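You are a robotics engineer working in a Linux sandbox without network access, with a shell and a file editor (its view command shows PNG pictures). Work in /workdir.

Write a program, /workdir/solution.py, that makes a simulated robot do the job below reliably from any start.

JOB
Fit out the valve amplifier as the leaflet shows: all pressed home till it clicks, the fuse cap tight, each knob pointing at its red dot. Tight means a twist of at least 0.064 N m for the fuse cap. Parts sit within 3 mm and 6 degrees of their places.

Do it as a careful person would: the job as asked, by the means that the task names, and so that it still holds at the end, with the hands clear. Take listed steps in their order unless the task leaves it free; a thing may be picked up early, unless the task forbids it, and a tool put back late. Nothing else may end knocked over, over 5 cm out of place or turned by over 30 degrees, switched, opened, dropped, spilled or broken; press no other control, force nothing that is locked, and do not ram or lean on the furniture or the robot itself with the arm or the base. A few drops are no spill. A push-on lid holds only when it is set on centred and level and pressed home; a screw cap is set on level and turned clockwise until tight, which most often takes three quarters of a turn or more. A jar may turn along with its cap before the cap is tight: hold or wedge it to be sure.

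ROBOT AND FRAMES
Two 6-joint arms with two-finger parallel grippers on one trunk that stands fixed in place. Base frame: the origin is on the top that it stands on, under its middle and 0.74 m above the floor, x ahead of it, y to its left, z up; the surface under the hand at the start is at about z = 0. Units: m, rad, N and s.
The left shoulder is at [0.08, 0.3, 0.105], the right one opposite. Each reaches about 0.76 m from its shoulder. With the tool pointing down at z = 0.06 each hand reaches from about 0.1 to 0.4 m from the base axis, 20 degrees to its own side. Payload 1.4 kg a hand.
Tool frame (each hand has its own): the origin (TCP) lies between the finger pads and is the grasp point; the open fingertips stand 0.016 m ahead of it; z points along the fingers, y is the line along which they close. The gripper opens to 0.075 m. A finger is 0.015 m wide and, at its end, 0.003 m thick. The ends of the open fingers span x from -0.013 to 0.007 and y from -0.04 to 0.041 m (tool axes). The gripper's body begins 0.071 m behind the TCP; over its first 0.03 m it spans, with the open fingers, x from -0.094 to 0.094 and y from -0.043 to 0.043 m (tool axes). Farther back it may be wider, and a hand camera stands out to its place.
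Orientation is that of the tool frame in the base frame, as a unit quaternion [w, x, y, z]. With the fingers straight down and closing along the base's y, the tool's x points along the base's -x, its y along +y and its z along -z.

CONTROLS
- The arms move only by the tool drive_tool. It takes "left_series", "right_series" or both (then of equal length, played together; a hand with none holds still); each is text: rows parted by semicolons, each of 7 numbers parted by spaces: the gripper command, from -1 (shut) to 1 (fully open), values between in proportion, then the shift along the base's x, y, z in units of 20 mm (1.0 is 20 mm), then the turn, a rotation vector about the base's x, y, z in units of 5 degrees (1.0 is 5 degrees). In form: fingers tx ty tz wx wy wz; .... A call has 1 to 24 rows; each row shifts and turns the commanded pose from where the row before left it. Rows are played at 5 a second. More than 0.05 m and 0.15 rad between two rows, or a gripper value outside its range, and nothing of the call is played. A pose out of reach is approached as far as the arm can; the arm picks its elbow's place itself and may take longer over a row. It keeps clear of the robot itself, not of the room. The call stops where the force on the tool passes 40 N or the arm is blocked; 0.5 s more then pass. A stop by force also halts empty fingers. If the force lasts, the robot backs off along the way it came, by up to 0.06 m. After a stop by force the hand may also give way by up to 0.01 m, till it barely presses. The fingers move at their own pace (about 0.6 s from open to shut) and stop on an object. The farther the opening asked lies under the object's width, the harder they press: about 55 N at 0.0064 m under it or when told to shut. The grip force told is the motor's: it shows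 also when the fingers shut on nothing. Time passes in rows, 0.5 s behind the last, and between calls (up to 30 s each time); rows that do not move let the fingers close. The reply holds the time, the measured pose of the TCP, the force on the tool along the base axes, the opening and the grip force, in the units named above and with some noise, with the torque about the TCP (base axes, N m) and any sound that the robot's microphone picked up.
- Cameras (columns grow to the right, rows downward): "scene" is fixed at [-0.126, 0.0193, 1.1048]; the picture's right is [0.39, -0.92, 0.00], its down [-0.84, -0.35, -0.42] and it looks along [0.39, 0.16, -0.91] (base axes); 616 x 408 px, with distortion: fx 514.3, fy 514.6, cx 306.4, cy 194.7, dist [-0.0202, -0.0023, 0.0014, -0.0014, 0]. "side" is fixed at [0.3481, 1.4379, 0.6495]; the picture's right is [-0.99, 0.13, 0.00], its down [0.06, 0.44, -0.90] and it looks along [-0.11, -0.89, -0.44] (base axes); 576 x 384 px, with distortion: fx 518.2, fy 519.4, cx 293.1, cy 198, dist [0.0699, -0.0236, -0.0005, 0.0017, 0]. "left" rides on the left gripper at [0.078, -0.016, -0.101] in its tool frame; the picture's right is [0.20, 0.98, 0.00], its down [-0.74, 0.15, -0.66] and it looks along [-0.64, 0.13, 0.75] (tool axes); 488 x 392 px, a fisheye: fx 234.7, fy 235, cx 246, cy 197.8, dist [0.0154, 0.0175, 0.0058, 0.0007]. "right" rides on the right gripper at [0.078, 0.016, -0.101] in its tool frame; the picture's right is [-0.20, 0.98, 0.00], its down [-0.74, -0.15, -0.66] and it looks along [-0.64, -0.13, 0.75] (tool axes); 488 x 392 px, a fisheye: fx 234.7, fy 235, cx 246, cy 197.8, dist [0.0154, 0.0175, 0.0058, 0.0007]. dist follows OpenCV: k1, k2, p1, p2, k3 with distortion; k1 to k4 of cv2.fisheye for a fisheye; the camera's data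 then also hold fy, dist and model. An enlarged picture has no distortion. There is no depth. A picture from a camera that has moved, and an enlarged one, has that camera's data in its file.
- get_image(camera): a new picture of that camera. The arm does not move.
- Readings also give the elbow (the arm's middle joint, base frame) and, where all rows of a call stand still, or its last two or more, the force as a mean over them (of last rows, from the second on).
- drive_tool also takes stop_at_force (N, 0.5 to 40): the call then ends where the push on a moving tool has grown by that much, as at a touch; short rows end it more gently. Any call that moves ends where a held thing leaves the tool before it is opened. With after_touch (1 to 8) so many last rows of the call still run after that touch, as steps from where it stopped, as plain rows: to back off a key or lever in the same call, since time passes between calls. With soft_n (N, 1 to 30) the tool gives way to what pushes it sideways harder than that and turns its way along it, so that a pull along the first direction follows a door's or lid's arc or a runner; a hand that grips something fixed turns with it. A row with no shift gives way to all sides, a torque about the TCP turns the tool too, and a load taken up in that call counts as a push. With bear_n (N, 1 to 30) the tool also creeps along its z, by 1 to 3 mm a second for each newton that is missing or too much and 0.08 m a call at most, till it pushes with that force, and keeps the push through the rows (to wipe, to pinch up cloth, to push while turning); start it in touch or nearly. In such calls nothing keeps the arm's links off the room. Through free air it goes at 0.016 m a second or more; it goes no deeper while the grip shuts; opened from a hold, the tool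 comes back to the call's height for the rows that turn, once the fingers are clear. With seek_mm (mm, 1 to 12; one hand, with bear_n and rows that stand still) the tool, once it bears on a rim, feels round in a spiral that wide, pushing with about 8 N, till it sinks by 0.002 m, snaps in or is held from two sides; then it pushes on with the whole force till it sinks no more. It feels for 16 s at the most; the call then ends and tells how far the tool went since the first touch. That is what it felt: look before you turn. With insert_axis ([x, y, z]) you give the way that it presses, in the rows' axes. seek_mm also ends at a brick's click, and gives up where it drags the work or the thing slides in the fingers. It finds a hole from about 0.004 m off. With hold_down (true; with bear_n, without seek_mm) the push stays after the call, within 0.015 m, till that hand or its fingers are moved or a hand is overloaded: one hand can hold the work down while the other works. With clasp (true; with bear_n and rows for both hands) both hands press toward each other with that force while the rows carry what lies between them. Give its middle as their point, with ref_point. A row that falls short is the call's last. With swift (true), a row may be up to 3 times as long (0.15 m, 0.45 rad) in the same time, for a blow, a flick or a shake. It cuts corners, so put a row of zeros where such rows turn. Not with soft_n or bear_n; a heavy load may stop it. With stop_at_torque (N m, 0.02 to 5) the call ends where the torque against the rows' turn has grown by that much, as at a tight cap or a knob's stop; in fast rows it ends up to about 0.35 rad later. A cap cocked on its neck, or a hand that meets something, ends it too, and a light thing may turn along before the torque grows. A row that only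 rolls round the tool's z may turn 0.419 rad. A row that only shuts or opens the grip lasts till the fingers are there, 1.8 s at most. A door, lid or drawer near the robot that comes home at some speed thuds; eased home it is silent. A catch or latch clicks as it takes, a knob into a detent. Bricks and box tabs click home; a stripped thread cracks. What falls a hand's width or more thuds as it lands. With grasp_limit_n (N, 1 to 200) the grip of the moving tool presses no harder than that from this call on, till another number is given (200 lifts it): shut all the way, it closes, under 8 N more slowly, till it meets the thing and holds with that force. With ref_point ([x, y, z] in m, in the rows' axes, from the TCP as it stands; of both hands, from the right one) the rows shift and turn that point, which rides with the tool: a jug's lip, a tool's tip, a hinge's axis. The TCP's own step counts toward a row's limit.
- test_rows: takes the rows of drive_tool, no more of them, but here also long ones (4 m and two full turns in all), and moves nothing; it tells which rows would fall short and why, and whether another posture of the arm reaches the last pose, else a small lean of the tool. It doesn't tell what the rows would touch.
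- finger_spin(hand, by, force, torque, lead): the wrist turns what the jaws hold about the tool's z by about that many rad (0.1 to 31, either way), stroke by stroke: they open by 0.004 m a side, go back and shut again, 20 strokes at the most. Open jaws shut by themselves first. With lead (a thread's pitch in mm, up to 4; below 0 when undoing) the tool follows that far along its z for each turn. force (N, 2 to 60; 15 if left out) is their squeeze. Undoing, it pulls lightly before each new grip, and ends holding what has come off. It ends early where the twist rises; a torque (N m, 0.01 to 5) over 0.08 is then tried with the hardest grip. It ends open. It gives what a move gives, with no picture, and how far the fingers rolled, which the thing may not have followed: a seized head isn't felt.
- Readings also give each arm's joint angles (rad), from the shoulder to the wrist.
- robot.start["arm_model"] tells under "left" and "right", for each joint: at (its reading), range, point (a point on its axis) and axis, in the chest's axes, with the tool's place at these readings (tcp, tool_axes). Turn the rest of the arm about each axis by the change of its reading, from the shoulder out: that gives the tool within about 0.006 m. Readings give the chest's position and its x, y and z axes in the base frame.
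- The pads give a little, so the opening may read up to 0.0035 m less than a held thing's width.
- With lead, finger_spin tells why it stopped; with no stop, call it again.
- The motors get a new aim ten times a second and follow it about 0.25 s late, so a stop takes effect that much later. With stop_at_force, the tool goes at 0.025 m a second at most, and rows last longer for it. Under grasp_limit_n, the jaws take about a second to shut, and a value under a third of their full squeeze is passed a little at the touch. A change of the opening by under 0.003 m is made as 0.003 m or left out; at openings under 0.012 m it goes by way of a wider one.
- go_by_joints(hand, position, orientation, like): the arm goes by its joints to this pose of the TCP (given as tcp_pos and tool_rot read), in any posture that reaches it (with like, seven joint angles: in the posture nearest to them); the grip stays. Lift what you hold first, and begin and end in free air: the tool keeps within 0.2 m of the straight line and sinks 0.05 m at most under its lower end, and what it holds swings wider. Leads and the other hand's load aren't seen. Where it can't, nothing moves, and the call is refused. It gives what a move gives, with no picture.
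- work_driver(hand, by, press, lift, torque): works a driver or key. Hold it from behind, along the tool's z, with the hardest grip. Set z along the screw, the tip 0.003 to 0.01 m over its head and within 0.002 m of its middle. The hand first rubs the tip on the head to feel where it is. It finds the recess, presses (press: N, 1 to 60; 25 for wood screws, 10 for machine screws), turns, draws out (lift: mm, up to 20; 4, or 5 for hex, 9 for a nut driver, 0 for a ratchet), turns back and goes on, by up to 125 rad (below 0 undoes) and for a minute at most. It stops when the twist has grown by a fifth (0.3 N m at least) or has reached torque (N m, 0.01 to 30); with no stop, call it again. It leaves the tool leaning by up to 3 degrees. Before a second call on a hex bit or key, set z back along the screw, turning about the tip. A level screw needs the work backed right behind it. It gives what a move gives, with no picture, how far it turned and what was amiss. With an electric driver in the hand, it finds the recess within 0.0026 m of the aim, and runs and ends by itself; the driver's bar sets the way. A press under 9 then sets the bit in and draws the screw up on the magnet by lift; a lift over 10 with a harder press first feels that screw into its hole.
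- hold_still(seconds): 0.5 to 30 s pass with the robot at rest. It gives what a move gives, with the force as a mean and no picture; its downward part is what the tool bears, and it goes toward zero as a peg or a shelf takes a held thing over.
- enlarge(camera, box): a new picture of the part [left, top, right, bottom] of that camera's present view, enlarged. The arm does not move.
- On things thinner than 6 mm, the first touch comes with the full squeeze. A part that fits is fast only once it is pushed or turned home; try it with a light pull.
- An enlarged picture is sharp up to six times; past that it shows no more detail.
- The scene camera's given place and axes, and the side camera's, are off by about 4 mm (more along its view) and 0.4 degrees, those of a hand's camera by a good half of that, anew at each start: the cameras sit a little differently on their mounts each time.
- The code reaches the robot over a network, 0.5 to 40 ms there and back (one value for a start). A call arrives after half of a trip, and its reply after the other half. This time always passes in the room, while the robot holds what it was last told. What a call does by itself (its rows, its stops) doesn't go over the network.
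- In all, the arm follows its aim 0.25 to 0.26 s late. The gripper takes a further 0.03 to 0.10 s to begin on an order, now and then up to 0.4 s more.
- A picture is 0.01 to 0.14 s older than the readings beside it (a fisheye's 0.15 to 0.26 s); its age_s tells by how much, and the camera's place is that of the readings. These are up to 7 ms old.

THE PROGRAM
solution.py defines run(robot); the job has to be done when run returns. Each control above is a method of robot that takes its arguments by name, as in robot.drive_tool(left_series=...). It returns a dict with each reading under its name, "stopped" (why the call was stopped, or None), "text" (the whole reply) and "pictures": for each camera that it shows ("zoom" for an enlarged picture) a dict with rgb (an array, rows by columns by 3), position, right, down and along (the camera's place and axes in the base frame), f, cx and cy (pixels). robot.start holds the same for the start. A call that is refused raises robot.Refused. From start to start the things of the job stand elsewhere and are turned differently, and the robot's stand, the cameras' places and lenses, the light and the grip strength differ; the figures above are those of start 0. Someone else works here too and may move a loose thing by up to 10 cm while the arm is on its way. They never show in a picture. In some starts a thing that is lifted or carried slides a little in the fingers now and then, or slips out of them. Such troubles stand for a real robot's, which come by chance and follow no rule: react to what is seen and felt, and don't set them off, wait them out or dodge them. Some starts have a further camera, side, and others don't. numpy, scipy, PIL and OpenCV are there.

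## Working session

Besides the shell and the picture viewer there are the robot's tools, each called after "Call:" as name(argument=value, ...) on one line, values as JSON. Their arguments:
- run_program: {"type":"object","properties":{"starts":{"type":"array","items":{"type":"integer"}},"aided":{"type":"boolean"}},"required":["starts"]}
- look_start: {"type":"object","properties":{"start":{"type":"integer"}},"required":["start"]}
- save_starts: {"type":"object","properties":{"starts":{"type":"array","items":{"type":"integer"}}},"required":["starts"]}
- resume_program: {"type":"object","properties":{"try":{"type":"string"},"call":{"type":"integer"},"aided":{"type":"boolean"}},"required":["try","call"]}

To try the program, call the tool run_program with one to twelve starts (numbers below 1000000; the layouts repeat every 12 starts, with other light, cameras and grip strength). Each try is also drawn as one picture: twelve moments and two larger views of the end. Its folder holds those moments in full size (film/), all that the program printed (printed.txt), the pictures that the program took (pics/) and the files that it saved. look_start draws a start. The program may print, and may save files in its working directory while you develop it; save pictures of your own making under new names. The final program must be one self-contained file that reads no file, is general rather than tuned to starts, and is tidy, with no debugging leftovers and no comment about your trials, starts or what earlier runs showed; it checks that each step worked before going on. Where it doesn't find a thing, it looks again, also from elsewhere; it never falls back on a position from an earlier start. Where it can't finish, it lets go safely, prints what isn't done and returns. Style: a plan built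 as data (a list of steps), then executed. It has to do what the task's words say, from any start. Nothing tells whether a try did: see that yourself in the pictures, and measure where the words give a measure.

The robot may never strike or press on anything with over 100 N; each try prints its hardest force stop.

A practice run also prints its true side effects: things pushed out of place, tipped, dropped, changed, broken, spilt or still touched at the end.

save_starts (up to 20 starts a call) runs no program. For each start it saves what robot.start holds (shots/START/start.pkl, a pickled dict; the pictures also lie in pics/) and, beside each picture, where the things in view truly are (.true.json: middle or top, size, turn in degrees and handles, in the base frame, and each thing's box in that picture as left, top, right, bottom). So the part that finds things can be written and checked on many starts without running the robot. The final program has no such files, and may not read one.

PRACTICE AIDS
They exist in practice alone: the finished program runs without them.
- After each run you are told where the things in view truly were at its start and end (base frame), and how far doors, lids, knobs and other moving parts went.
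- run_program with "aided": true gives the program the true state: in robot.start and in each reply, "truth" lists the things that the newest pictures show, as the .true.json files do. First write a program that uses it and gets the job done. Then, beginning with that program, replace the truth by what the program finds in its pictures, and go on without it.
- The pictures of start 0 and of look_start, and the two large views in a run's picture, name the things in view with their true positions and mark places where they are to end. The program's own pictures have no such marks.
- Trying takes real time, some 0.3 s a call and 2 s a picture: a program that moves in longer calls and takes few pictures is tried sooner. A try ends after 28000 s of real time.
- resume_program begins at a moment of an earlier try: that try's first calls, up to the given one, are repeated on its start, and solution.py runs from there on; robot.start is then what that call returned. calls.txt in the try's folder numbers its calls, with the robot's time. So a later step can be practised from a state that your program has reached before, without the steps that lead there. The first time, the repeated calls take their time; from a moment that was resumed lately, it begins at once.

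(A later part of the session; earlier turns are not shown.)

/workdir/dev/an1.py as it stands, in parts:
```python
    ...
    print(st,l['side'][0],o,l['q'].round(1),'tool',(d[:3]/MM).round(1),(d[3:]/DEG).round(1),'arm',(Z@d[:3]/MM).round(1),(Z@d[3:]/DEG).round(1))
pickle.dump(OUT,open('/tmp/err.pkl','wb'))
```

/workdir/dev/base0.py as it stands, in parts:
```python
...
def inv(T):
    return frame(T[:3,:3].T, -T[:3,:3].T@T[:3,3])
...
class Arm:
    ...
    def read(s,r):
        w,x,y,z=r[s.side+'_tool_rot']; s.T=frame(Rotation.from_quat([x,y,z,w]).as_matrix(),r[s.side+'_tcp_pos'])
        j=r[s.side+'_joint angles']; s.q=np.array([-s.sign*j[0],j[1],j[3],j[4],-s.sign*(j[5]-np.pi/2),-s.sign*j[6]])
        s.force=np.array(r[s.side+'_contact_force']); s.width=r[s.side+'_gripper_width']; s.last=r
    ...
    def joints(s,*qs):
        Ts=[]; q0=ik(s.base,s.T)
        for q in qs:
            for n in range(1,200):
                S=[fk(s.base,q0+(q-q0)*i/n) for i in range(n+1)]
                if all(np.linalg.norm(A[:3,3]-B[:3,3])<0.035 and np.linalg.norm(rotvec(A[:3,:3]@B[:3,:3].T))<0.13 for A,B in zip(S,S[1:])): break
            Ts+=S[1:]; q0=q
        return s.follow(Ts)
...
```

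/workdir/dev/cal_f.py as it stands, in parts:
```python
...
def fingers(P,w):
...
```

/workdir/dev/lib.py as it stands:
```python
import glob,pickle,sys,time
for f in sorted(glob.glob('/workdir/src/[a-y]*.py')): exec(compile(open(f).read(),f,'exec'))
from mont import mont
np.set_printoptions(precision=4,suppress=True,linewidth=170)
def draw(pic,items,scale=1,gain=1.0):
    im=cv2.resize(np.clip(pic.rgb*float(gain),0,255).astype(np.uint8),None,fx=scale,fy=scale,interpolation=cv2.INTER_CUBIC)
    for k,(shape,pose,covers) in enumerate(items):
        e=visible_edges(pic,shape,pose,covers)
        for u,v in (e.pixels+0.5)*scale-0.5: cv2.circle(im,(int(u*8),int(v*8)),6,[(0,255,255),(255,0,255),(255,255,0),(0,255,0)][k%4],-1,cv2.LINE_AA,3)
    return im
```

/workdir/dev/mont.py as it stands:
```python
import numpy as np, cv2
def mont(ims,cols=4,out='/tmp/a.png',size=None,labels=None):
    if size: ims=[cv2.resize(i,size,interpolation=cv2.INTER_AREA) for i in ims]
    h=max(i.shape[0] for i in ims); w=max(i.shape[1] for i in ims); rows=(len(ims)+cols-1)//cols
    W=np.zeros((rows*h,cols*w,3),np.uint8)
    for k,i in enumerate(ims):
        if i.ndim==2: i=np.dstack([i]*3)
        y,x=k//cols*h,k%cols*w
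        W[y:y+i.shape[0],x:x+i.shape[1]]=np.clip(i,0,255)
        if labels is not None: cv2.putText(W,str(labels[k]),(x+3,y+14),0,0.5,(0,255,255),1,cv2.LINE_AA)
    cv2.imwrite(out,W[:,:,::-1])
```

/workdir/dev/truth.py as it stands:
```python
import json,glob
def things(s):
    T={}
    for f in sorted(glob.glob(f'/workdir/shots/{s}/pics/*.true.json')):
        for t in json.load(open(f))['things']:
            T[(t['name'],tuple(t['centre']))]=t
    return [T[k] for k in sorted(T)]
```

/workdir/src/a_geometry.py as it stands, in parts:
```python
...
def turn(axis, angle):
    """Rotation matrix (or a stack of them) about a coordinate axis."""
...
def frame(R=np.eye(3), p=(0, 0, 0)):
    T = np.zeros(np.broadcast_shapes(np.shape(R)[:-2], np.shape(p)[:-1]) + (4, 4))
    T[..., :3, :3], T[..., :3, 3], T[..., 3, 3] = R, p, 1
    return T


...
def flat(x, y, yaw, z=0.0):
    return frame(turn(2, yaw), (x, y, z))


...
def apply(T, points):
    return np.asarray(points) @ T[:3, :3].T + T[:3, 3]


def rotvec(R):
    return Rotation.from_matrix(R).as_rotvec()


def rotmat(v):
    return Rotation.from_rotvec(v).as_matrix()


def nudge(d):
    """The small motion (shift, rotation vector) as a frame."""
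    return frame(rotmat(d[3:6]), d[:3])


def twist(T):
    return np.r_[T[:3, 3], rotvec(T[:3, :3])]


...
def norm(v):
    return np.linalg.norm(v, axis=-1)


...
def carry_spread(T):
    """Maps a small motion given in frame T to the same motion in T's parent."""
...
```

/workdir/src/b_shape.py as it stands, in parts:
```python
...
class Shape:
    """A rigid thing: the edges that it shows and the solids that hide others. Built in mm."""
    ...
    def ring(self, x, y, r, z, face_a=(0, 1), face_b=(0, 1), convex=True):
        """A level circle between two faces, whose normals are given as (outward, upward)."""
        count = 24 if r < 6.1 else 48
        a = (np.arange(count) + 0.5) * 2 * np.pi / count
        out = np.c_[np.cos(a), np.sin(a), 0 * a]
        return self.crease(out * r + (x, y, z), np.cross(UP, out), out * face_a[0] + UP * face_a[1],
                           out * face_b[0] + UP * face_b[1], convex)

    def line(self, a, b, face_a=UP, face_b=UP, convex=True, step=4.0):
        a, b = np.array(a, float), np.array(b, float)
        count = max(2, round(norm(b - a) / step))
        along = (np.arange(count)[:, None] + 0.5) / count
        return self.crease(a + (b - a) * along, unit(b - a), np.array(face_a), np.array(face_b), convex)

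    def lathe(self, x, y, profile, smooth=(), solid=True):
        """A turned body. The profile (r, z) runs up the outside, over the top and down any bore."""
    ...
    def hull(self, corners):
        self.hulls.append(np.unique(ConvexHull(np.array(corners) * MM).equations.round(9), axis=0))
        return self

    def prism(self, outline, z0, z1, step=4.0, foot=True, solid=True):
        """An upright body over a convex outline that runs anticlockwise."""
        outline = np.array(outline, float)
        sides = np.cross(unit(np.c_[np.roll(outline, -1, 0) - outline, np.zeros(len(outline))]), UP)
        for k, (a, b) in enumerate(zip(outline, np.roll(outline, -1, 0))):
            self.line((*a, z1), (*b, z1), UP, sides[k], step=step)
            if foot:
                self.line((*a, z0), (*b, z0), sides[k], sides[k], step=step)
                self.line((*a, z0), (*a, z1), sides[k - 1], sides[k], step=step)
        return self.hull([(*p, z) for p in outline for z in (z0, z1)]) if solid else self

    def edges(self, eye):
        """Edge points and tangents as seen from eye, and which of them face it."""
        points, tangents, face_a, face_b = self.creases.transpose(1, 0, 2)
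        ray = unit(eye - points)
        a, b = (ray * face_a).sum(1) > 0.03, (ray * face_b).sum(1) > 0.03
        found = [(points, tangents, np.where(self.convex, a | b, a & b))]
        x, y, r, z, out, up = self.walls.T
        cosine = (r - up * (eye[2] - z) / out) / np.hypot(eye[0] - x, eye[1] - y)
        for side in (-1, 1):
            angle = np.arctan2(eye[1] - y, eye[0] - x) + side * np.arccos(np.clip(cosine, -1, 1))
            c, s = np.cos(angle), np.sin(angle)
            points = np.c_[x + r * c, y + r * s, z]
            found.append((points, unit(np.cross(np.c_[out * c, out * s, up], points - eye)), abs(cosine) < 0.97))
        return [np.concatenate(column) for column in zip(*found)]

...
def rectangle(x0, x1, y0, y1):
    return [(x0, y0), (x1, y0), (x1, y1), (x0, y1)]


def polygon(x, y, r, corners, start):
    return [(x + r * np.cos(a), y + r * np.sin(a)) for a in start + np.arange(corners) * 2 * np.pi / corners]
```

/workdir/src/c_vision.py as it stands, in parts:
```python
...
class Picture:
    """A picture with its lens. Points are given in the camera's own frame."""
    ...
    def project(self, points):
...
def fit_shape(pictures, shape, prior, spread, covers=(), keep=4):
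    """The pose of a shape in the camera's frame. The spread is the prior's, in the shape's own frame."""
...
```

View /tmp/a.png

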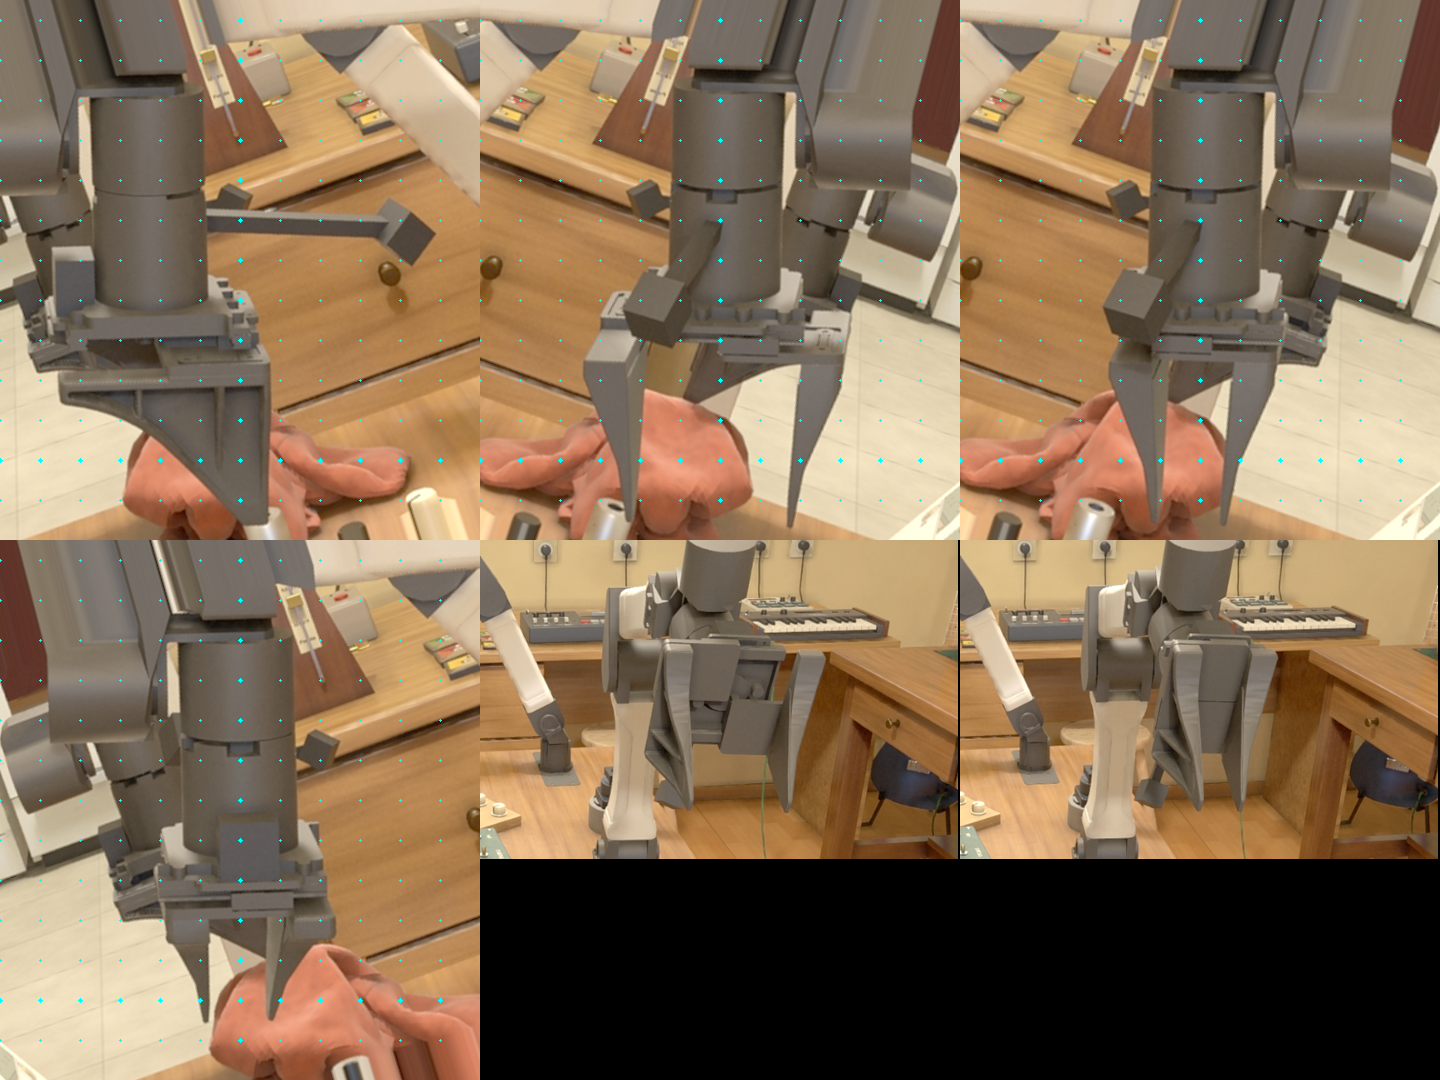

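```bash
cd /workdir && python - <<'E'
s=open('src/b_shape.py').read()
s=s.replace('''    def edges(self, eye):''','''    def add(self, other, pose):
        """Takes in another shape that stands upright at pose."""
        creases = other.creases @ pose[:3, :3].T
        creases[:, 0] += pose[:3, 3]
        walls, tubes = other.walls.copy(), other.tubes.copy()
        for rows, levels in ((walls, slice(3, 4)), (tubes, slice(2, 4))):
            rows[:, :2] = rows[:, :2] @ pose[:2, :2].T + pose[:2, 3]
            rows[:, levels] += pose[2, 3]
        self.creases, self.convex = np.concatenate([self.creases, creases]), np.r_[self.convex, other.convex]
        self.walls, self.tubes = np.r_[self.walls, walls], np.r_[self.tubes, tubes]
        self.hulls += [planes @ inv(pose) for planes in other.hulls]
        return self

    def gap(self, points):
        """About how far each point lies outside the solids."""
        x, y, z0, z1, _, r = self.tubes.T[:, :, None]
        beside = np.hypot(points[:, 0] - x, points[:, 1] - y) - r
        beyond = np.maximum(z0 - points[:, 2], points[:, 2] - z1)
        gaps = [(planes[:, :3] @ points.T + planes[:, 3:]).max(0) for planes in self.hulls]
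        return np.min([*gaps, *np.maximum(beside, beyond)], 0)

    def edges(self, eye):''')
s=s.replace('''    def prism(self,''','''    def box(self, x0, x1, y0, y1, z0, z1):
        return self.hull(list(itertools.product((x0, x1), (y0, y1), (z0, z1))))

    def post(self, x, y, r, z0, z1):
        self.tubes = np.r_[self.tubes, np.array([[x, y, z0, z1, -1, r]]) * MM]
        return self

    def prism(self,''')
open('src/b_shape.py','w').write(s)
E
cat > src/d_models.py <<'E'
# ---------------------------------------------------------------- the kit and the hand, in mm

DECK = 56.0
TRAY = 20.0
OCTAL_SOCKETS = [(-56, 48), (0, 48), (56, 48)]
NOVAL_SOCKETS = [(-132, -35), (-82, -14)]
SHAFTS = [(-40, -52), (15, -52), (70, -52)]
FUSE_HOLDER = (100, -12)
LAMP = (135, -52)


def chassis_shape():
    s = Shape().prism(rectangle(-169.9, 169.9, -89.8, 89.8), -DECK, -2.4, step=6, foot=False)
    for x, y in OCTAL_SOCKETS:
        s.lathe(x, y, [(15.44, 0), (15.44, 11.05), (10.7, 11.05), (10.7, 0), (0, 0)], smooth=(3,))
    for x, y in NOVAL_SOCKETS:
        s.lathe(x, y, [(16.03, 0), (16.03, 1.7), (11.28, 1.7), (11.28, 11.34), (6.96, 11.34), (6.96, 2.4), (0, 2.4)],
                smooth=(0,))
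    for x, y in SHAFTS:
        s.prism(polygon(x, y, 7.14, 6, np.pi / 6), 0, 2.64, step=2.4, foot=False)
        s.lathe(x, y, [(2.8, 2.64), (2.8, 13.7), (0, 13.7)]).ring(x, y + 19.5, 3.02, 0)
    s.lathe(*FUSE_HOLDER, [(10.42, 0), (10.42, 2.67), (6.14, 2.67), (6.14, 20.4), (3.57, 20.4), (3.57, 5)], smooth=(5,))
    s.prism(polygon(*LAMP, 10.15, 6, np.pi / 6), 0, 2.65, step=2.5, foot=False)
    s.lathe(*LAMP, [(4.7, 2.65), (4.7, 11), (0, 11)])
    for x, y in itertools.product((-160, 160), (5, -80)):
        s.ring(x, y, 2.57, 0.65)
    for x in (-128, 128):
        s.prism(rectangle(x - 34.9, x + 34.9, 35.3, 68.6), 0, 57).box(x - 28, x + 28, 22, 84, 0, 53)
    return s


def tray_shape(half_width, holes):
    s = Shape().prism(rectangle(-half_width, half_width, -90, 90), -TRAY, 0, step=3)
    for x, y, r in holes:
        s.ring(x, y, r, 0)
    return s


def valve_shape(base, glass, plate, mica, levels, getter):
    low, high = levels
    s = Shape().lathe(0, 0, base).lathe(0, 0, glass, smooth=range(9), solid=False)
    s.lathe(0, 0, [(plate, low), (plate, high - 0.3)], smooth=(1,)).ring(0, 0, mica, low)
    return s.lathe(0, 0, [(mica, high - 0.3), (mica, high), (0, high)], smooth=(0,)).lathe(0, 0, getter)


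def knob_shape():
    s = Shape().lathe(0, 0, [(13.54, 0), (13.54, 3.2), (11.3, 3.2), (11.1, 15.8), (9.86, 17.7), (0, 17.7)], smooth=(3,))
    return s.prism(rectangle(-1.12, 1.12, 0, 11.45), 4, 17.85, step=0.8, foot=False, solid=False)


def fuse_shape():
    s = Shape().lathe(0, 0, [(3.14, 0), (3.14, 6), (2.96, 6)])
    return s.lathe(0, 0, [(2.96, 6), (2.96, 26)], smooth=(0, 1)).lathe(0, 0, [(3.14, 26), (3.14, 32), (0, 32)])


Kind = namedtuple("Kind", "name shape radius low high hold width entry")
Kind.__doc__ = """A kind of part, upright about its foot (m): its bulk, the TCP's height on it and its width
there, and how far above its seat it first meets what takes it."""


def kind(name, shape, *sizes):
    return Kind(name, shape, *(np.array(sizes) * MM))


OUTPUT = kind("output valve", valve_shape(
    [(15.7, 0), (15.7, 17.9), (0, 17.9)], [(14.94, 17.9), (14.94, 64.3), (10.7, 72.7), (0, 75.5)],
    7.28, 9.78, (26.85, 56.7), [(13.38, 63.05), (11, 72.15), (0, 72.15)]), 15.7, -10, 75.5, 46, 30, 10)
RECTIFIER = kind("rectifier valve", valve_shape(
    [(15.8, 0), (15.8, 17.8), (0, 17.8)], [(14.64, 17.8), (18.65, 47.7), (13.2, 61.2), (13.2, 71.8), (9.3, 79.5), (0, 82)],
    7.3, 9.79, (26.96, 56.6), [(11.63, 71.16), (8.5, 78.05), (0, 78.05)]), 18.7, -10, 82, 48, 37, 10)
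PREAMP = kind("preamp valve", valve_shape(
    [(10.1, 0), (10.1, 2.65), (0, 2.65)], [(10.34, 2), (10.34, 39.5), (6, 45.5), (1.3, 50.3)],
    5.05, 6.76, (10.97, 31.3), [(9.3, 38.07), (5.37, 44), (0, 44)]), 10.4, -7, 50.3, 30, 20.7, 7)
SHIELD = kind("valve shield", Shape().lathe(0, 0, [(13.77, 0), (13.77, 62), (12.53, 64.2), (5.76, 64.2)], smooth=(1,)),
              13.8, 0, 64.2, 38, 27.5, 60)
FUSE = kind("fuse", fuse_shape(), 3.2, 0, 32, 36, 6.3, 20)
CAP = kind("fuse cap", Shape().lathe(0, 0, [(10.1, 0), (10.1, 22.85), (8.82, 25.08), (0, 25.08)], smooth=(1,)),
           10.2, 0, 25.1, 22, 20, 20)
LENS = kind("pilot lens", Shape().lathe(0, 0, [(8.68, 0), (8.68, 10.2), (6.45, 15.5), (0, 17)], smooth=(1, 2)),
            8.7, 0, 17, 18.5, 17.4, 8.4)
KNOB = kind("knob", knob_shape(), 13.6, 0, 17.9, 21.5, 22.4, 11)

Body = namedtuple("Body", "name shape top slots")
CHASSIS = Body("chassis", chassis_shape(), DECK * MM, [])
BLOCK = Body("valve block", tray_shape(65, [(-35, -60, 11.14), (-35, 60, 11.14), (35, 0, 11.14)]), TRAY * MM,
             [(OUTPUT, -35, -60, 0), (OUTPUT, -35, 60, 0), (RECTIFIER, 35, 0, 0), (PREAMP, 35, -65, 0), (PREAMP, 35, 65, 0)])
BOARD = Body("parts board", tray_shape(85, [(0, 0, 4.25)]), TRAY * MM,
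             [(SHIELD, -58, 62, 0), (SHIELD, 58, 62, 0), (FUSE, 0, 0, -12), (CAP, 58, 0, 0), (LENS, -58, 0, 0),
              (KNOB, -58, -62, 0), (KNOB, 0, -62, 0), (KNOB, 58, -62, 0)])

LEAFLET = Shape().hull([(x, y, z) for x in (-212, 212) for y, z in ((-100, 0), (-100, 12), (100, 0), (45, 268), (100, 268))])
FINGER = np.array([(16, -6, 5, 3.0), (12, -7.7, 5.8, 3.6), (-15.7, -29, 5.9, 8.4), (-33, -43, 7, 17),
                   (-50, -92, 8, 24), (-70, -92, 8, 24)])


def bulk(part_kind):
    return Shape().post(0, 0, part_kind.radius / MM, part_kind.low / MM, part_kind.high / MM)


def hand_shape(width):
    """The fingers' outline as the hand's camera sees it, and their solids."""
    s = Shape().box(-94, 8, -43, 43, -101, -62)
    for side in (-1, 1):
        def at(x, thick, z):
            return x, side * (width / MM / 2 + thick), z
        front, inner = (1, 0, 0), (0, -side, 0)
        s.line(at(-7.73, 0, 12), at(-39.51, 0, -30), inner, inner, step=2)
        s.line(at(-6, 0, 13.67), at(0, 0, 14.69), inner, inner, step=0.6)
        s.line(at(5.76, 3.77, 10), at(5.86, 8.4, -15.74), front, front, step=1)
        s.line(at(4.55, 0.4, 16.62), at(4.55, 2.4, 16.62), front, front, step=0.25)
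    return s


def hand_solid(width):
    s = Shape().box(-94, 8, -43, 43, -101, -62)
    for side, pair in itertools.product((-1, 1), zip(FINGER, FINGER[1:])):
        s.hull([(x, side * (width / MM / 2 + t), z) for z, back, front, thick in pair
                for x in (back, front) for t in (0, thick)])
    return s


def hand_balls(width):
    """Balls (x, y, z, r; m) that line the hand."""
    balls = [(x, y, z, 6) for x in np.linspace(-88, 2, 7) for y in np.linspace(-37, 37, 6) for z in (-68, -95)]
    balls += [(85, y, -110, 19) for y in (-17, 17)] + [(35, 0, -115, 14), (-44, 0, -125, 32), (-44, 0, -170, 36)]
    for z in (16, 11, 5, -2, -9, -16, -24, -33, -42, -50, -60):
        back, front, thick = (np.interp(-z, -FINGER[:, 0], FINGER[:, k]) for k in (1, 2, 3))
        balls += [(x, side * (width / MM / 2 + t), z, 0) for side in (-1, 1) for t in (0, thick)
                  for x in np.linspace(back, front, 3 + int((front - back) / 14))]
    return np.array(balls) * MM


def part_balls(part_kind, grasp):
    """Balls (x, y, z, r; m) in the tool's frame that fill a held part."""
    r = part_kind.radius
    levels = np.linspace(part_kind.low, part_kind.high, 7)
    points = [(r * np.cos(a), r * np.sin(a), z) for a in np.arange(8) * np.pi / 4 for z in levels]
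    return np.c_[apply(grasp, points), np.full(len(points), MM)]


def camera_mount(side):
    k = 1 if side == "left" else -1
    axes = np.c_[(0.2031 * k, 0.9792, 0), (-0.7381, 0.153 * k, -0.657), (-0.6433, 0.1335 * k, 0.7539)]
    return frame(Rotation.from_matrix(axes).as_matrix(), (0.078, -0.0165 * k, -0.1007))


E
python - <<'E'
import sys; sys.path.insert(0,'/workdir/dev')
from truth import things
for t in things(0):
    if 'leaflet' in t['name'] or 'shirt' in t['name'] or 'chassis' in t['name'] or 'short' in t['name']: print(t)
import pickle
s=pickle.load(open('/workdir/shots/0/start.pkl','rb')); print(s.keys())
E
sed -n 1,12p runs/009_start0/calls.txt | cut -c1-200
```

```text
{'name': 'amplifier leaflet', 'centre': [0.556, 0.133, 0.133], 'size': [0.42, 0.193, 0.265], 'yaw': -84.0, 'tilt': 0, 'foot_top_z': [0.0, 0.265], 'box': [115, 91, 199, 250]}
{'name': 'red band t-shirt', 'centre': [0.377, -0.272, 0.037], 'corners': [[0.417, -0.176, 0.07], [0.251, -0.286, 0.005], [0.345, -0.384, 0.003], [0.459, -0.263, 0.067]], 'top_z': 0.105, 'own_corners': [[0.436, -0.247, 0.001], [0.386, -0.294, 0.001], [0.271, -0.261, 0.006], [0.351, -0.232, 0.001]], 'lies_open': 0.17, 'neck': [0.363, -0.255, 0.073], 'box': [198, 122, 259, 158]}
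{'name': 'valve amplifier chassis', 'centre': [0.293, 0.282, 0.057], 'size': [0.34, 0.18, 0.114], 'yaw': -83.0, 'tilt': 0, 'foot_top_z': [0.0, 0.114], 'box': [215, 163, 309, 264]}
dict_keys(['stopped', 'text', 'time', 'left_tcp_pos', 'left_tool_rot', 'left_contact_force', 'left_ft_torque', 'left_gripper_width', 'left_finger_force', 'left_joint angles', 'left_elbow', 'right_tcp_pos', 'right_tool_rot', 'right_contact_force', 'right_ft_torque', 'right_gripper_width', 'right_finger_force', 'right_joint angles', 'right_elbow', 'chest position', 'chest axes', 'pictures', 'arm_model'])
1 1.6 s drive_tool
2 2.5 s drive_tool
3 3.6 s drive_tool
4 3.6 s get_image
5 3.6 s enlarge
6 6.8 s drive_tool
7 7.7 s drive_tool
8 8.8 s drive_tool
9 8.8 s get_image
10 8.8 s enlarge
11 9.6 s drive_tool
12 10.7 s drive_tool
```

View /workdir/start0/pics/000_side.png

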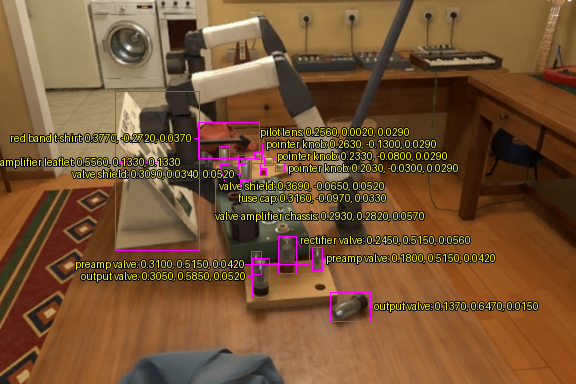

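```bash
cd /workdir && cat > src/e_kinematics.py <<'E'
# ---------------------------------------------------------------- the arm's geometry and its reading errors

LINKS = [((0, 0, 0), 2), ((0.02, 0, 0), 1), ((0, 0, 0.264), 1), ((-0.06, 0, 0.245), 1), ((0, 0, 0.074), 0), ((0, 0, 0), 2)]
TCP = np.array([0.044, 0, 0.1664])
LOWEST = np.array([-2.58, -1.536, 0.3, -1.536, -1.536, -2.059])
HIGHEST = np.array([2.58, 2.059, 3.054, 1.536, 1.536, 2.059])


def chain(base, q):
    """The frames of the six joints and of the tool, for one posture or a stack of them."""
    frames = [frame(p=base)]
    for k, (step, axis) in enumerate(LINKS):
        frames.append(frames[-1] @ frame(turn(axis, q[..., k]), step))
    return frames[1:] + [frames[-1] @ frame(p=TCP)]


def solve(base, T):
    """The joint angles for a tool pose or a stack of them; not a number where it is out of reach."""
    R = T[..., :3, :3]
    x, y, z = np.moveaxis(T[..., :3, 3] - R @ TCP - base, -1, 0)
    pan = np.arctan2(y, x)
    L = turn(2, -pan) @ R
    pitch = np.arctan2(L[..., 0, 2], L[..., 2, 2]) % (2 * np.pi)
    r, z = np.hypot(x, y) - 0.02 - 0.074 * np.sin(pitch), z - 0.074 * np.cos(pitch)
    upper, fore = 0.264, np.hypot(0.06, 0.245)
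    cosine = (r * r + z * z - upper ** 2 - fore ** 2) / (2 * upper * fore)
    bend = np.arccos(np.where(abs(cosine) <= 1, cosine, np.nan))
    shoulder = np.arctan2(r, z) - np.arctan2(fore * np.sin(bend), upper + fore * np.cos(bend))
    elbow = bend + np.arctan2(0.06, 0.245)
    return np.stack([pan, shoulder, elbow, pitch - shoulder - elbow, -np.arcsin(L[..., 1, 2].clip(-1, 1)),
                     np.arctan2(L[..., 1, 0], L[..., 1, 1])], -1)


def slack(q):
    """How far (rad) a posture is from the nearest joint limit."""
    return np.nan_to_num(np.minimum(q - LOWEST, HIGHEST - q).min(-1), nan=-1.0)


def pointing(yaw, lean):
    """The tool's axes with the fingers down and the camera looking along yaw, the fingers leaning that way."""
    return turn(2, yaw) @ turn(1, np.pi - lean)


def tool_error(base, q, error):
    """Where the tool truly is, seen from where it is read, for the error's joint offsets, joint flex,
    shift of the stand and local rest."""
    offsets, flex, stand, rest = error.reshape(4, 6)
    frames = chain((0, 0, 0), q)
    hand = apply(frames[-1], (-0.03, 0, -0.1))
    levers = np.array([np.cross(F[:3, axis], hand - F[:3, 3])[2] for F, (_, axis) in zip(frames, LINKS)])
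    return inv(frames[-1]) @ nudge(stand) @ chain((0, 0, 0), q + offsets - flex * levers)[-1] @ nudge(rest)


E
cat > dev/an2.py <<'E'
from lib import *
D=pickle.load(open('/tmp/err.pkl','rb'))
keys=sorted({(d[0],d[1]) for d in D})
def start_q(st,side):
    s=pickle.load(open(f'/workdir/shots/{st}/start.pkl','rb')); j=s[side+'_joint angles']; k=1 if side=='left' else -1
    return np.array([-k*j[0],j[1],j[3],j[4],-k*(j[5]-np.pi/2),-k*j[6]])
Q0={k:start_q(*k) for k in keys}
objs=sorted({(d[0],d[2]) for d in D})
def unpack(x):
    g=x[:12]; per=x[12:12+18*len(keys)].reshape(-1,18); ob=x[12+18*len(keys):].reshape(-1,3); return g,per,ob
def res(x,show=False):
    g,per,ob=unpack(x); r=[]
    for st,side,o,q,Tr,Tt in D:
        p=per[keys.index((st,side))]; e=np.r_[p[:6],g[:6]+p[6:12],p[12:18]+g[6:],np.zeros(6)]
        T=Tr@tool_error(None,q,e); d=ob[objs.index((st,o))]
        N=frame(p=Tr[:3,3])@flat(*d)@frame(p=-Tr[:3,3])
        m=twist(inv(T)@N@Tt); r.append(m/np.r_[[0.7*MM]*3,[0.25*DEG]*3])
    R=np.array(r); r=[R.ravel()]
    for k,p in zip(keys,per):
        r.append(p[:6]/(3*DEG)); r.append(p[6:12]/0.02); r.append(p[12:15]/0.02); r.append(p[15:]/(1*DEG))
    r.append((ob/[0.7*MM,0.7*MM,0.4*DEG]).ravel()); r.append(g[:6]/0.2); r.append(g[6:]/0.05)
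    if show:
        print('rms',R.std(0).round(2)); print('flex',g[:6].round(3),'stand',(g[6:9]/MM).round(1),(g[9:]/DEG).round(2))
        for k,p in zip(keys,per):
            e=np.r_[p[:6],g[:6]+p[6:12],p[12:18]+g[6:],np.zeros(6)]; T0=chain((0,0,0),Q0[k])[-1]; E=T0@tool_error(None,Q0[k],e)
            print(k,'off',(p[:6]/DEG).round(1),'fl',p[6:12].round(3),'b',(p[12:15]/MM).round(0),(p[15:]/DEG).round(1),'at start',((E-T0)[:3,3]/MM).round(1),(rotvec(E[:3,:3]@T0[:3,:3].T)/DEG).round(1))
    return np.concatenate(r)
x=least_squares(res,np.zeros(12+18*len(keys)+3*len(objs)),max_nfev=5,x_scale=0.01).x
res(x,True); print(Q0)
E
cd dev && time python an2.py
```

```text
rms [0.52 0.64 0.58 0.62 0.54 0.4 ]
flex [ 0.     0.017  0.023  0.008  0.001 -0.   ] stand [4.7 0.6 1.3] [ 0.04 -0.9  -0.1 ]
(4, 'left') off [0.4 0.2 0.4 0.4 2.7 1.1] fl [-0.     0.002  0.002  0.001  0.    -0.   ] b [-0.  2. -2.] [ 0.1 -0.2  0.3] at start [-0.1 -0.6  0.8] [-2.5  0.5 -0.5]
(4, 'right') off [-0.1  0.1 -0.1 -0.1 -0.4  0.6] fl [ 0.     0.001 -0.001  0.    -0.    -0.   ] b [-6. -2. -1.] [-0.1  0.3 -0.1] at start [-1.9 -1.   0.2] [ 0.3  0.  -0.8]
(8, 'left') off [-0.2 -0.   0.4  0.6  1.6  1.9] fl [ 0.     0.     0.002  0.    -0.    -0.   ] b [-1.  2. -1.] [ 0.   0.3 -0.2] at start [-1.6 -3.9  0.1] [-1.6  1.1 -2.3]
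(8, 'right') off [-0.1  0.4  1.8  2.  -0.1  0.3] fl [-0.    -0.001  0.01   0.002 -0.    -0.   ] b [11.  2.  5.] [-0.2  0.6 -0.1] at start [-1.   1.7 -0.7] [-0.1  4.6 -0.6]
(9, 'left') off [-0.1  0.8  1.5  1.6 -1.3  0.4] fl [ 0.     0.002  0.007  0.001 -0.     0.   ] b [13.  3.  7.] [ 1.1 -0.  -0.1] at start [2.6 6.9 3.1] [ 2.5  3.7 -0.6]
(9, 'right') off [-0.1  0.7 -0.1 -0.2 -1.2  3. ] fl [ 0.     0.006  0.001  0.002  0.    -0.   ] b [-5. -4. -2.] [-0.1 -0.7 -0.1] at start [-0.7  0.3  0.8] [ 0.7 -0.2 -3.4]
(18, 'left') off [-0.1  0.6  0.3  0.4 -1.4 -0.1] fl [-0.     0.004  0.002  0.001  0.    -0.   ] b [-1. -2. -1.] [-0.1 -0.5 -0.1] at start [-0.3  0.3  0.6] [ 1.4  0.6 -0.2]
(18, 'right') off [ 0.2  0.1 -0.3 -0.4  0.9 -0.5] fl [-0.     0.002 -0.002  0.     0.     0.   ] b [-7.  0. -4.] [-0.6 -0.5  0.2] at start [-0.9 -0.5  2.7] [-1.4 -1.3  0.8]
{(4, 'left'): array([-0.005 ,  0.447 ,  1.325 ,  1.391 ,  0.0048, -0.005 ]), (4, 'right'): array([ 0.007 ,  0.459 ,  1.281 ,  1.431 , -0.0038,  0.005 ]), (8, 'left'): array([-0.007 ,  0.447 ,  1.358 ,  1.358 ,  0.0038, -0.007 ]), (8, 'right'): array([ 0.005 ,  0.459 ,  1.285 ,  1.424 , -0.0018,  0.005 ]), (9, 'left'): array([-0.005 ,  0.449 ,  1.367 ,  1.349 ,  0.0018, -0.009 ]), (9, 'right'): array([ 0.209 ,  0.456 ,  1.288 ,  1.429 , -0.0048,  0.206 ]), (18, 'left'): array([-0.005 ,  0.449 ,  1.321 ,  1.391 ,  0.0038, -0.007 ]), (18, 'right'): array([ 0.005 ,  0.459 ,  1.281 ,  1.433 , -0.0038,  0.007 ])}
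real	0m23.448s
user	0m22.866s
sys	0m0.135s
```

```bash
cd /workdir && python - <<'E'
s=open('src/e_kinematics.py').read()
s=s[:s.index('def tool_error')]+'''def sag(q, flex):
    """How far each joint gives under the arm's weight, which acts about at the hand."""
    frames = chain((0, 0, 0), q)
    hand = frames[-1][..., :3, :] @ (-0.03, 0, -0.1, 1)
    return -flex * np.stack([np.cross(F[..., :3, axis], hand - F[..., :3, 3])[..., 2]
                             for F, (_, axis) in zip(frames, LINKS)], -1)


def true_tool(base, q, error):
    """The tool's true pose. The error holds the joints' offsets and flex, the stand's shift and a local rest."""
    offsets, flex, stand, rest = error.reshape(4, 6)
    return frame(p=base) @ nudge(stand) @ chain((0, 0, 0), q + offsets + sag(q, flex))[-1] @ nudge(rest)


def read_posture(base, T, error):
    """The joint readings at which the tool truly has the pose T."""
    offsets, flex, stand, rest = error.reshape(4, 6)
    q = solve((0, 0, 0), inv(frame(p=base) @ nudge(stand)) @ T @ inv(nudge(rest))) - offsets
    return q - sag(q - sag(q, flex), flex)


class Belief:
    """A Kalman filter over named groups of numbers: each arm's errors and each thing's place."""

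    def __init__(self):
        self.mean, self.spread, self.index = np.zeros(0), np.zeros((0, 0)), {}

    def __getitem__(self, name):
        return self.mean[self.index[name]]

    def set(self, name, mean, sizes):
        if name not in self.index:
            self.index[name] = len(self.mean) + np.arange(len(mean))
            self.mean, self.spread = np.pad(self.mean, (0, len(mean))), np.pad(self.spread, (0, len(mean)))
        self.fade(self.index[name], 0.0, sizes)
        self.mean[self.index[name]] = mean

    def fade(self, index, keep, sizes):
        self.mean[index] *= keep
        self.spread[index] *= keep
        self.spread[:, index] *= keep
        self.loosen(index, np.sqrt(1 - keep ** 2) * np.asarray(sizes))

    def loosen(self, index, sizes):
        self.spread[index, index] += np.square(sizes)

    def expect(self, model, names):
        """The pose that a model of these groups predicts, its slope by all numbers, and its spread."""
        values = [self[name] for name in names]
        pose, slope = model(*values), np.zeros((6, len(self.mean)))
        for k, name in enumerate(names):
            for step, column in zip(1e-6 * np.eye(len(values[k])), self.index[name]):
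                slope[:, column] = twist(inv(pose) @ model(*values[:k], values[k] + step, *values[k + 1:])) / 1e-6
        return pose, slope, slope @ self.spread @ slope.T + 1e-10 * np.eye(6)

    def correct(self, model, names, pose, spread):
        """Takes in a pose and its spread, both found with the expected ones as their prior."""
        _, slope, before = self.expect(model, names)
        gain = self.spread @ slope.T @ np.linalg.inv(before)
        for _ in range(3):
            self.mean += gain @ twist(inv(model(*[self[name] for name in names])) @ pose)
        self.spread -= gain @ (before - spread) @ gain.T


'''
open('src/e_kinematics.py','w').write(s)
E
cat > src/f_arm.py <<'E'
# ---------------------------------------------------------------- driving an arm

OPEN = 0.075
REST_SIZES = np.r_[[1.2 * MM] * 3, [0.5 * DEG] * 3]
ERROR_MEAN = np.r_[np.zeros(6), 0, 0.017, 0.023, 0.008, 0, 0, 0.005, 0, 0.001, 0, -0.9 * DEG, 0, np.zeros(6)]
ERROR_SIZES = np.r_[np.array([0.4, 0.7, 1.3, 1.6, 2.0, 2.0]) * DEG, 0, 0.008, 0.01, 0.01, 0.01, 0,
                    [20 * MM] * 3, [0.5 * DEG] * 3, REST_SIZES]


class Failure(Exception):
    """A step that did not work out."""


class Arm:
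    """One arm. Postures are in joint readings; tool poses are true ones, as far as the belief knows them."""

    def __init__(self, robot, side, belief):
        self.robot, self.side, self.belief = robot, side, belief
        self.sign = 1 if side == "left" else -1
        self.base = np.array([0.06, 0.3 * self.sign, 0.105])
        self.mount = camera_mount(side)
        self.mount_spread = np.diag(np.r_[2.3 * MM, 2.3 * MM, 4.5 * MM, [0.25 * DEG] * 3] ** 2)
        self.opening, self.q = OPEN, None
        belief.set(side, ERROR_MEAN, ERROR_SIZES)
        self.read(robot.start)
        self.trust_start()

    def trust_start(self):
        """At the start the TCP's place is read well, though its axes are not."""
        def place(error):
            return frame(p=true_tool(self.base, self.q, error)[:3, 3])
        expected, _, before = self.belief.expect(place, [self.side])
        gain = before @ np.linalg.inv(before + (3 * MM) ** 2 * np.eye(6))
        step = gain @ twist(inv(expected) @ frame(p=self.reading[:3, 3]))
        self.belief.correct(place, [self.side], expected @ nudge(step), before - gain @ before)

    def read(self, reply):
        w, x, y, z = reply[self.side + "_tool_rot"]
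        self.reading = frame(Rotation.from_quat([x, y, z, w]).as_matrix(), reply[self.side + "_tcp_pos"])
        self.width = reply[self.side + "_gripper_width"]
        self.force = np.array(reply[self.side + "_contact_force"])
        before, self.q = self.q, solve(self.base, self.reading)
        if before is not None:
            keep = np.exp(-0.03 - norm(self.q - before) / 0.8)
            self.belief.fade(self.belief.index[self.side][-6:], keep, REST_SIZES)
        return reply

    @property
    def tool(self):
        return self.tool_at(self.q)

    def tool_at(self, q):
        return true_tool(self.base, q, self.belief[self.side])

    def posture_for(self, tool):
        return read_posture(self.base, tool, self.belief[self.side])

    def drive(self, steps, **options):
        """Plays steps of (shift, rotation vector) in the base's axes."""
        grip = np.clip(2 * self.opening / OPEN - 1, -1, 1)
        rows = [" ".join(f"{v:.4f}" for v in (grip, *step[:3] / 0.02, *step[3:] / (5 * DEG))) for step in np.array(steps)]
        return self.read(self.robot.drive_tool(**{self.side + "_series": ";".join(rows)}, **options))

    def wait(self, rows=1, **options):
        return self.drive(np.zeros((rows, 6)), **options)

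    def set_opening(self, opening, **options):
        self.opening = opening
        return self.wait(2, **options)

    def follow(self, readings, **options):
        steps = [np.r_[B[:3, 3] - A[:3, 3], rotvec(B[:3, :3] @ A[:3, :3].T)]
                 for A, B in zip([self.reading, *readings], readings)]
        for k in range(0, len(steps), 24):
            reply = self.drive(steps[k:k + 24], **options)
            if reply["stopped"]:
                break
        return reply

    def glide(self, *postures):
        """Goes through the postures, straight in the joints."""
        readings = []
        for a, b in zip([self.q, *postures], postures):
            for count in itertools.count(1):
                poses = chain(self.base, np.linspace(a, b, count + 1))[-1]
                turned = norm(rotvec(poses[1:, :3, :3] @ poses[:-1, :3, :3].transpose(0, 2, 1)))
                if turned.max() < 0.12 and norm(np.diff(poses[:, :3, 3], axis=0)).max() < 0.03:
                    break
            readings += list(poses[1:])
        return self.follow(readings)

    def slide(self, tool, pace=0.012, **options):
        """Goes straight to a tool pose."""
        q = self.posture_for(tool)
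        if slack(q) < -0.05:
            raise Failure("a pose is out of reach")
        goal = chain(self.base, q)[-1]
        way, turned = goal[:3, 3] - self.reading[:3, 3], rotvec(goal[:3, :3] @ self.reading[:3, :3].T)
        count = int(max(norm(way) / pace, norm(turned) / 0.08)) + 1
        return self.follow([frame(rotmat(turned * k) @ self.reading[:3, :3], self.reading[:3, 3] + way * k)
                            for k in np.arange(1, count + 1) / count], **options)

    def reach(self, tool, near=0.6 * MM, tries=4):
        """Goes to a tool pose and makes up for the joints' friction."""
        for _ in range(tries):
            self.slide(tool)
            miss = twist(inv(self.tool) @ tool)
            if norm(miss[:3]) < near and norm(miss[3:]) < near / 0.05:
                break

    def wide_picture(self):
        return Picture(self.robot.get_image(camera=self.side)["pictures"][self.side])

    def close_up(self, wide, points, least=80):
        """An enlarged picture of the part of the view that holds these points (camera's frame)."""
        pixels = wide.project(points)
        low, high = pixels.min(0), pixels.max(0)
        half = np.clip((high - low).max() / 2 + 8, least / 2, 100)
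        middle = np.clip((low + high) / 2, half + 1, np.array([wide.width, wide.height]) - half - 1)
        box = [int(v) for v in (*middle - half, *middle + half)]
        return Picture(self.robot.enlarge(camera=self.side, box=box)["pictures"]["zoom"])

    def find_mount(self):
        """Refines where the camera sits on the hand from how it sees the empty fingers."""
        shape, prior = hand_shape(self.width), inv(self.mount)
        wide = self.wide_picture()
        close = self.close_up(wide, apply(prior, shape.creases[:, 0]))
        carry = carry_spread(self.mount)
        fit = fit_shape([close, wide], shape, prior, carry @ self.mount_spread @ carry.T)
        if fit.share > 0.4:
            self.mount, carry = inv(fit.pose), carry_spread(fit.pose)
            self.mount_spread = carry @ fit.spread @ carry.T + np.diag(np.r_[[0.2 * MM] * 3, 0, 0, 0] ** 2)
        return fit.share > 0.4


E
```

```text
(no output)
```

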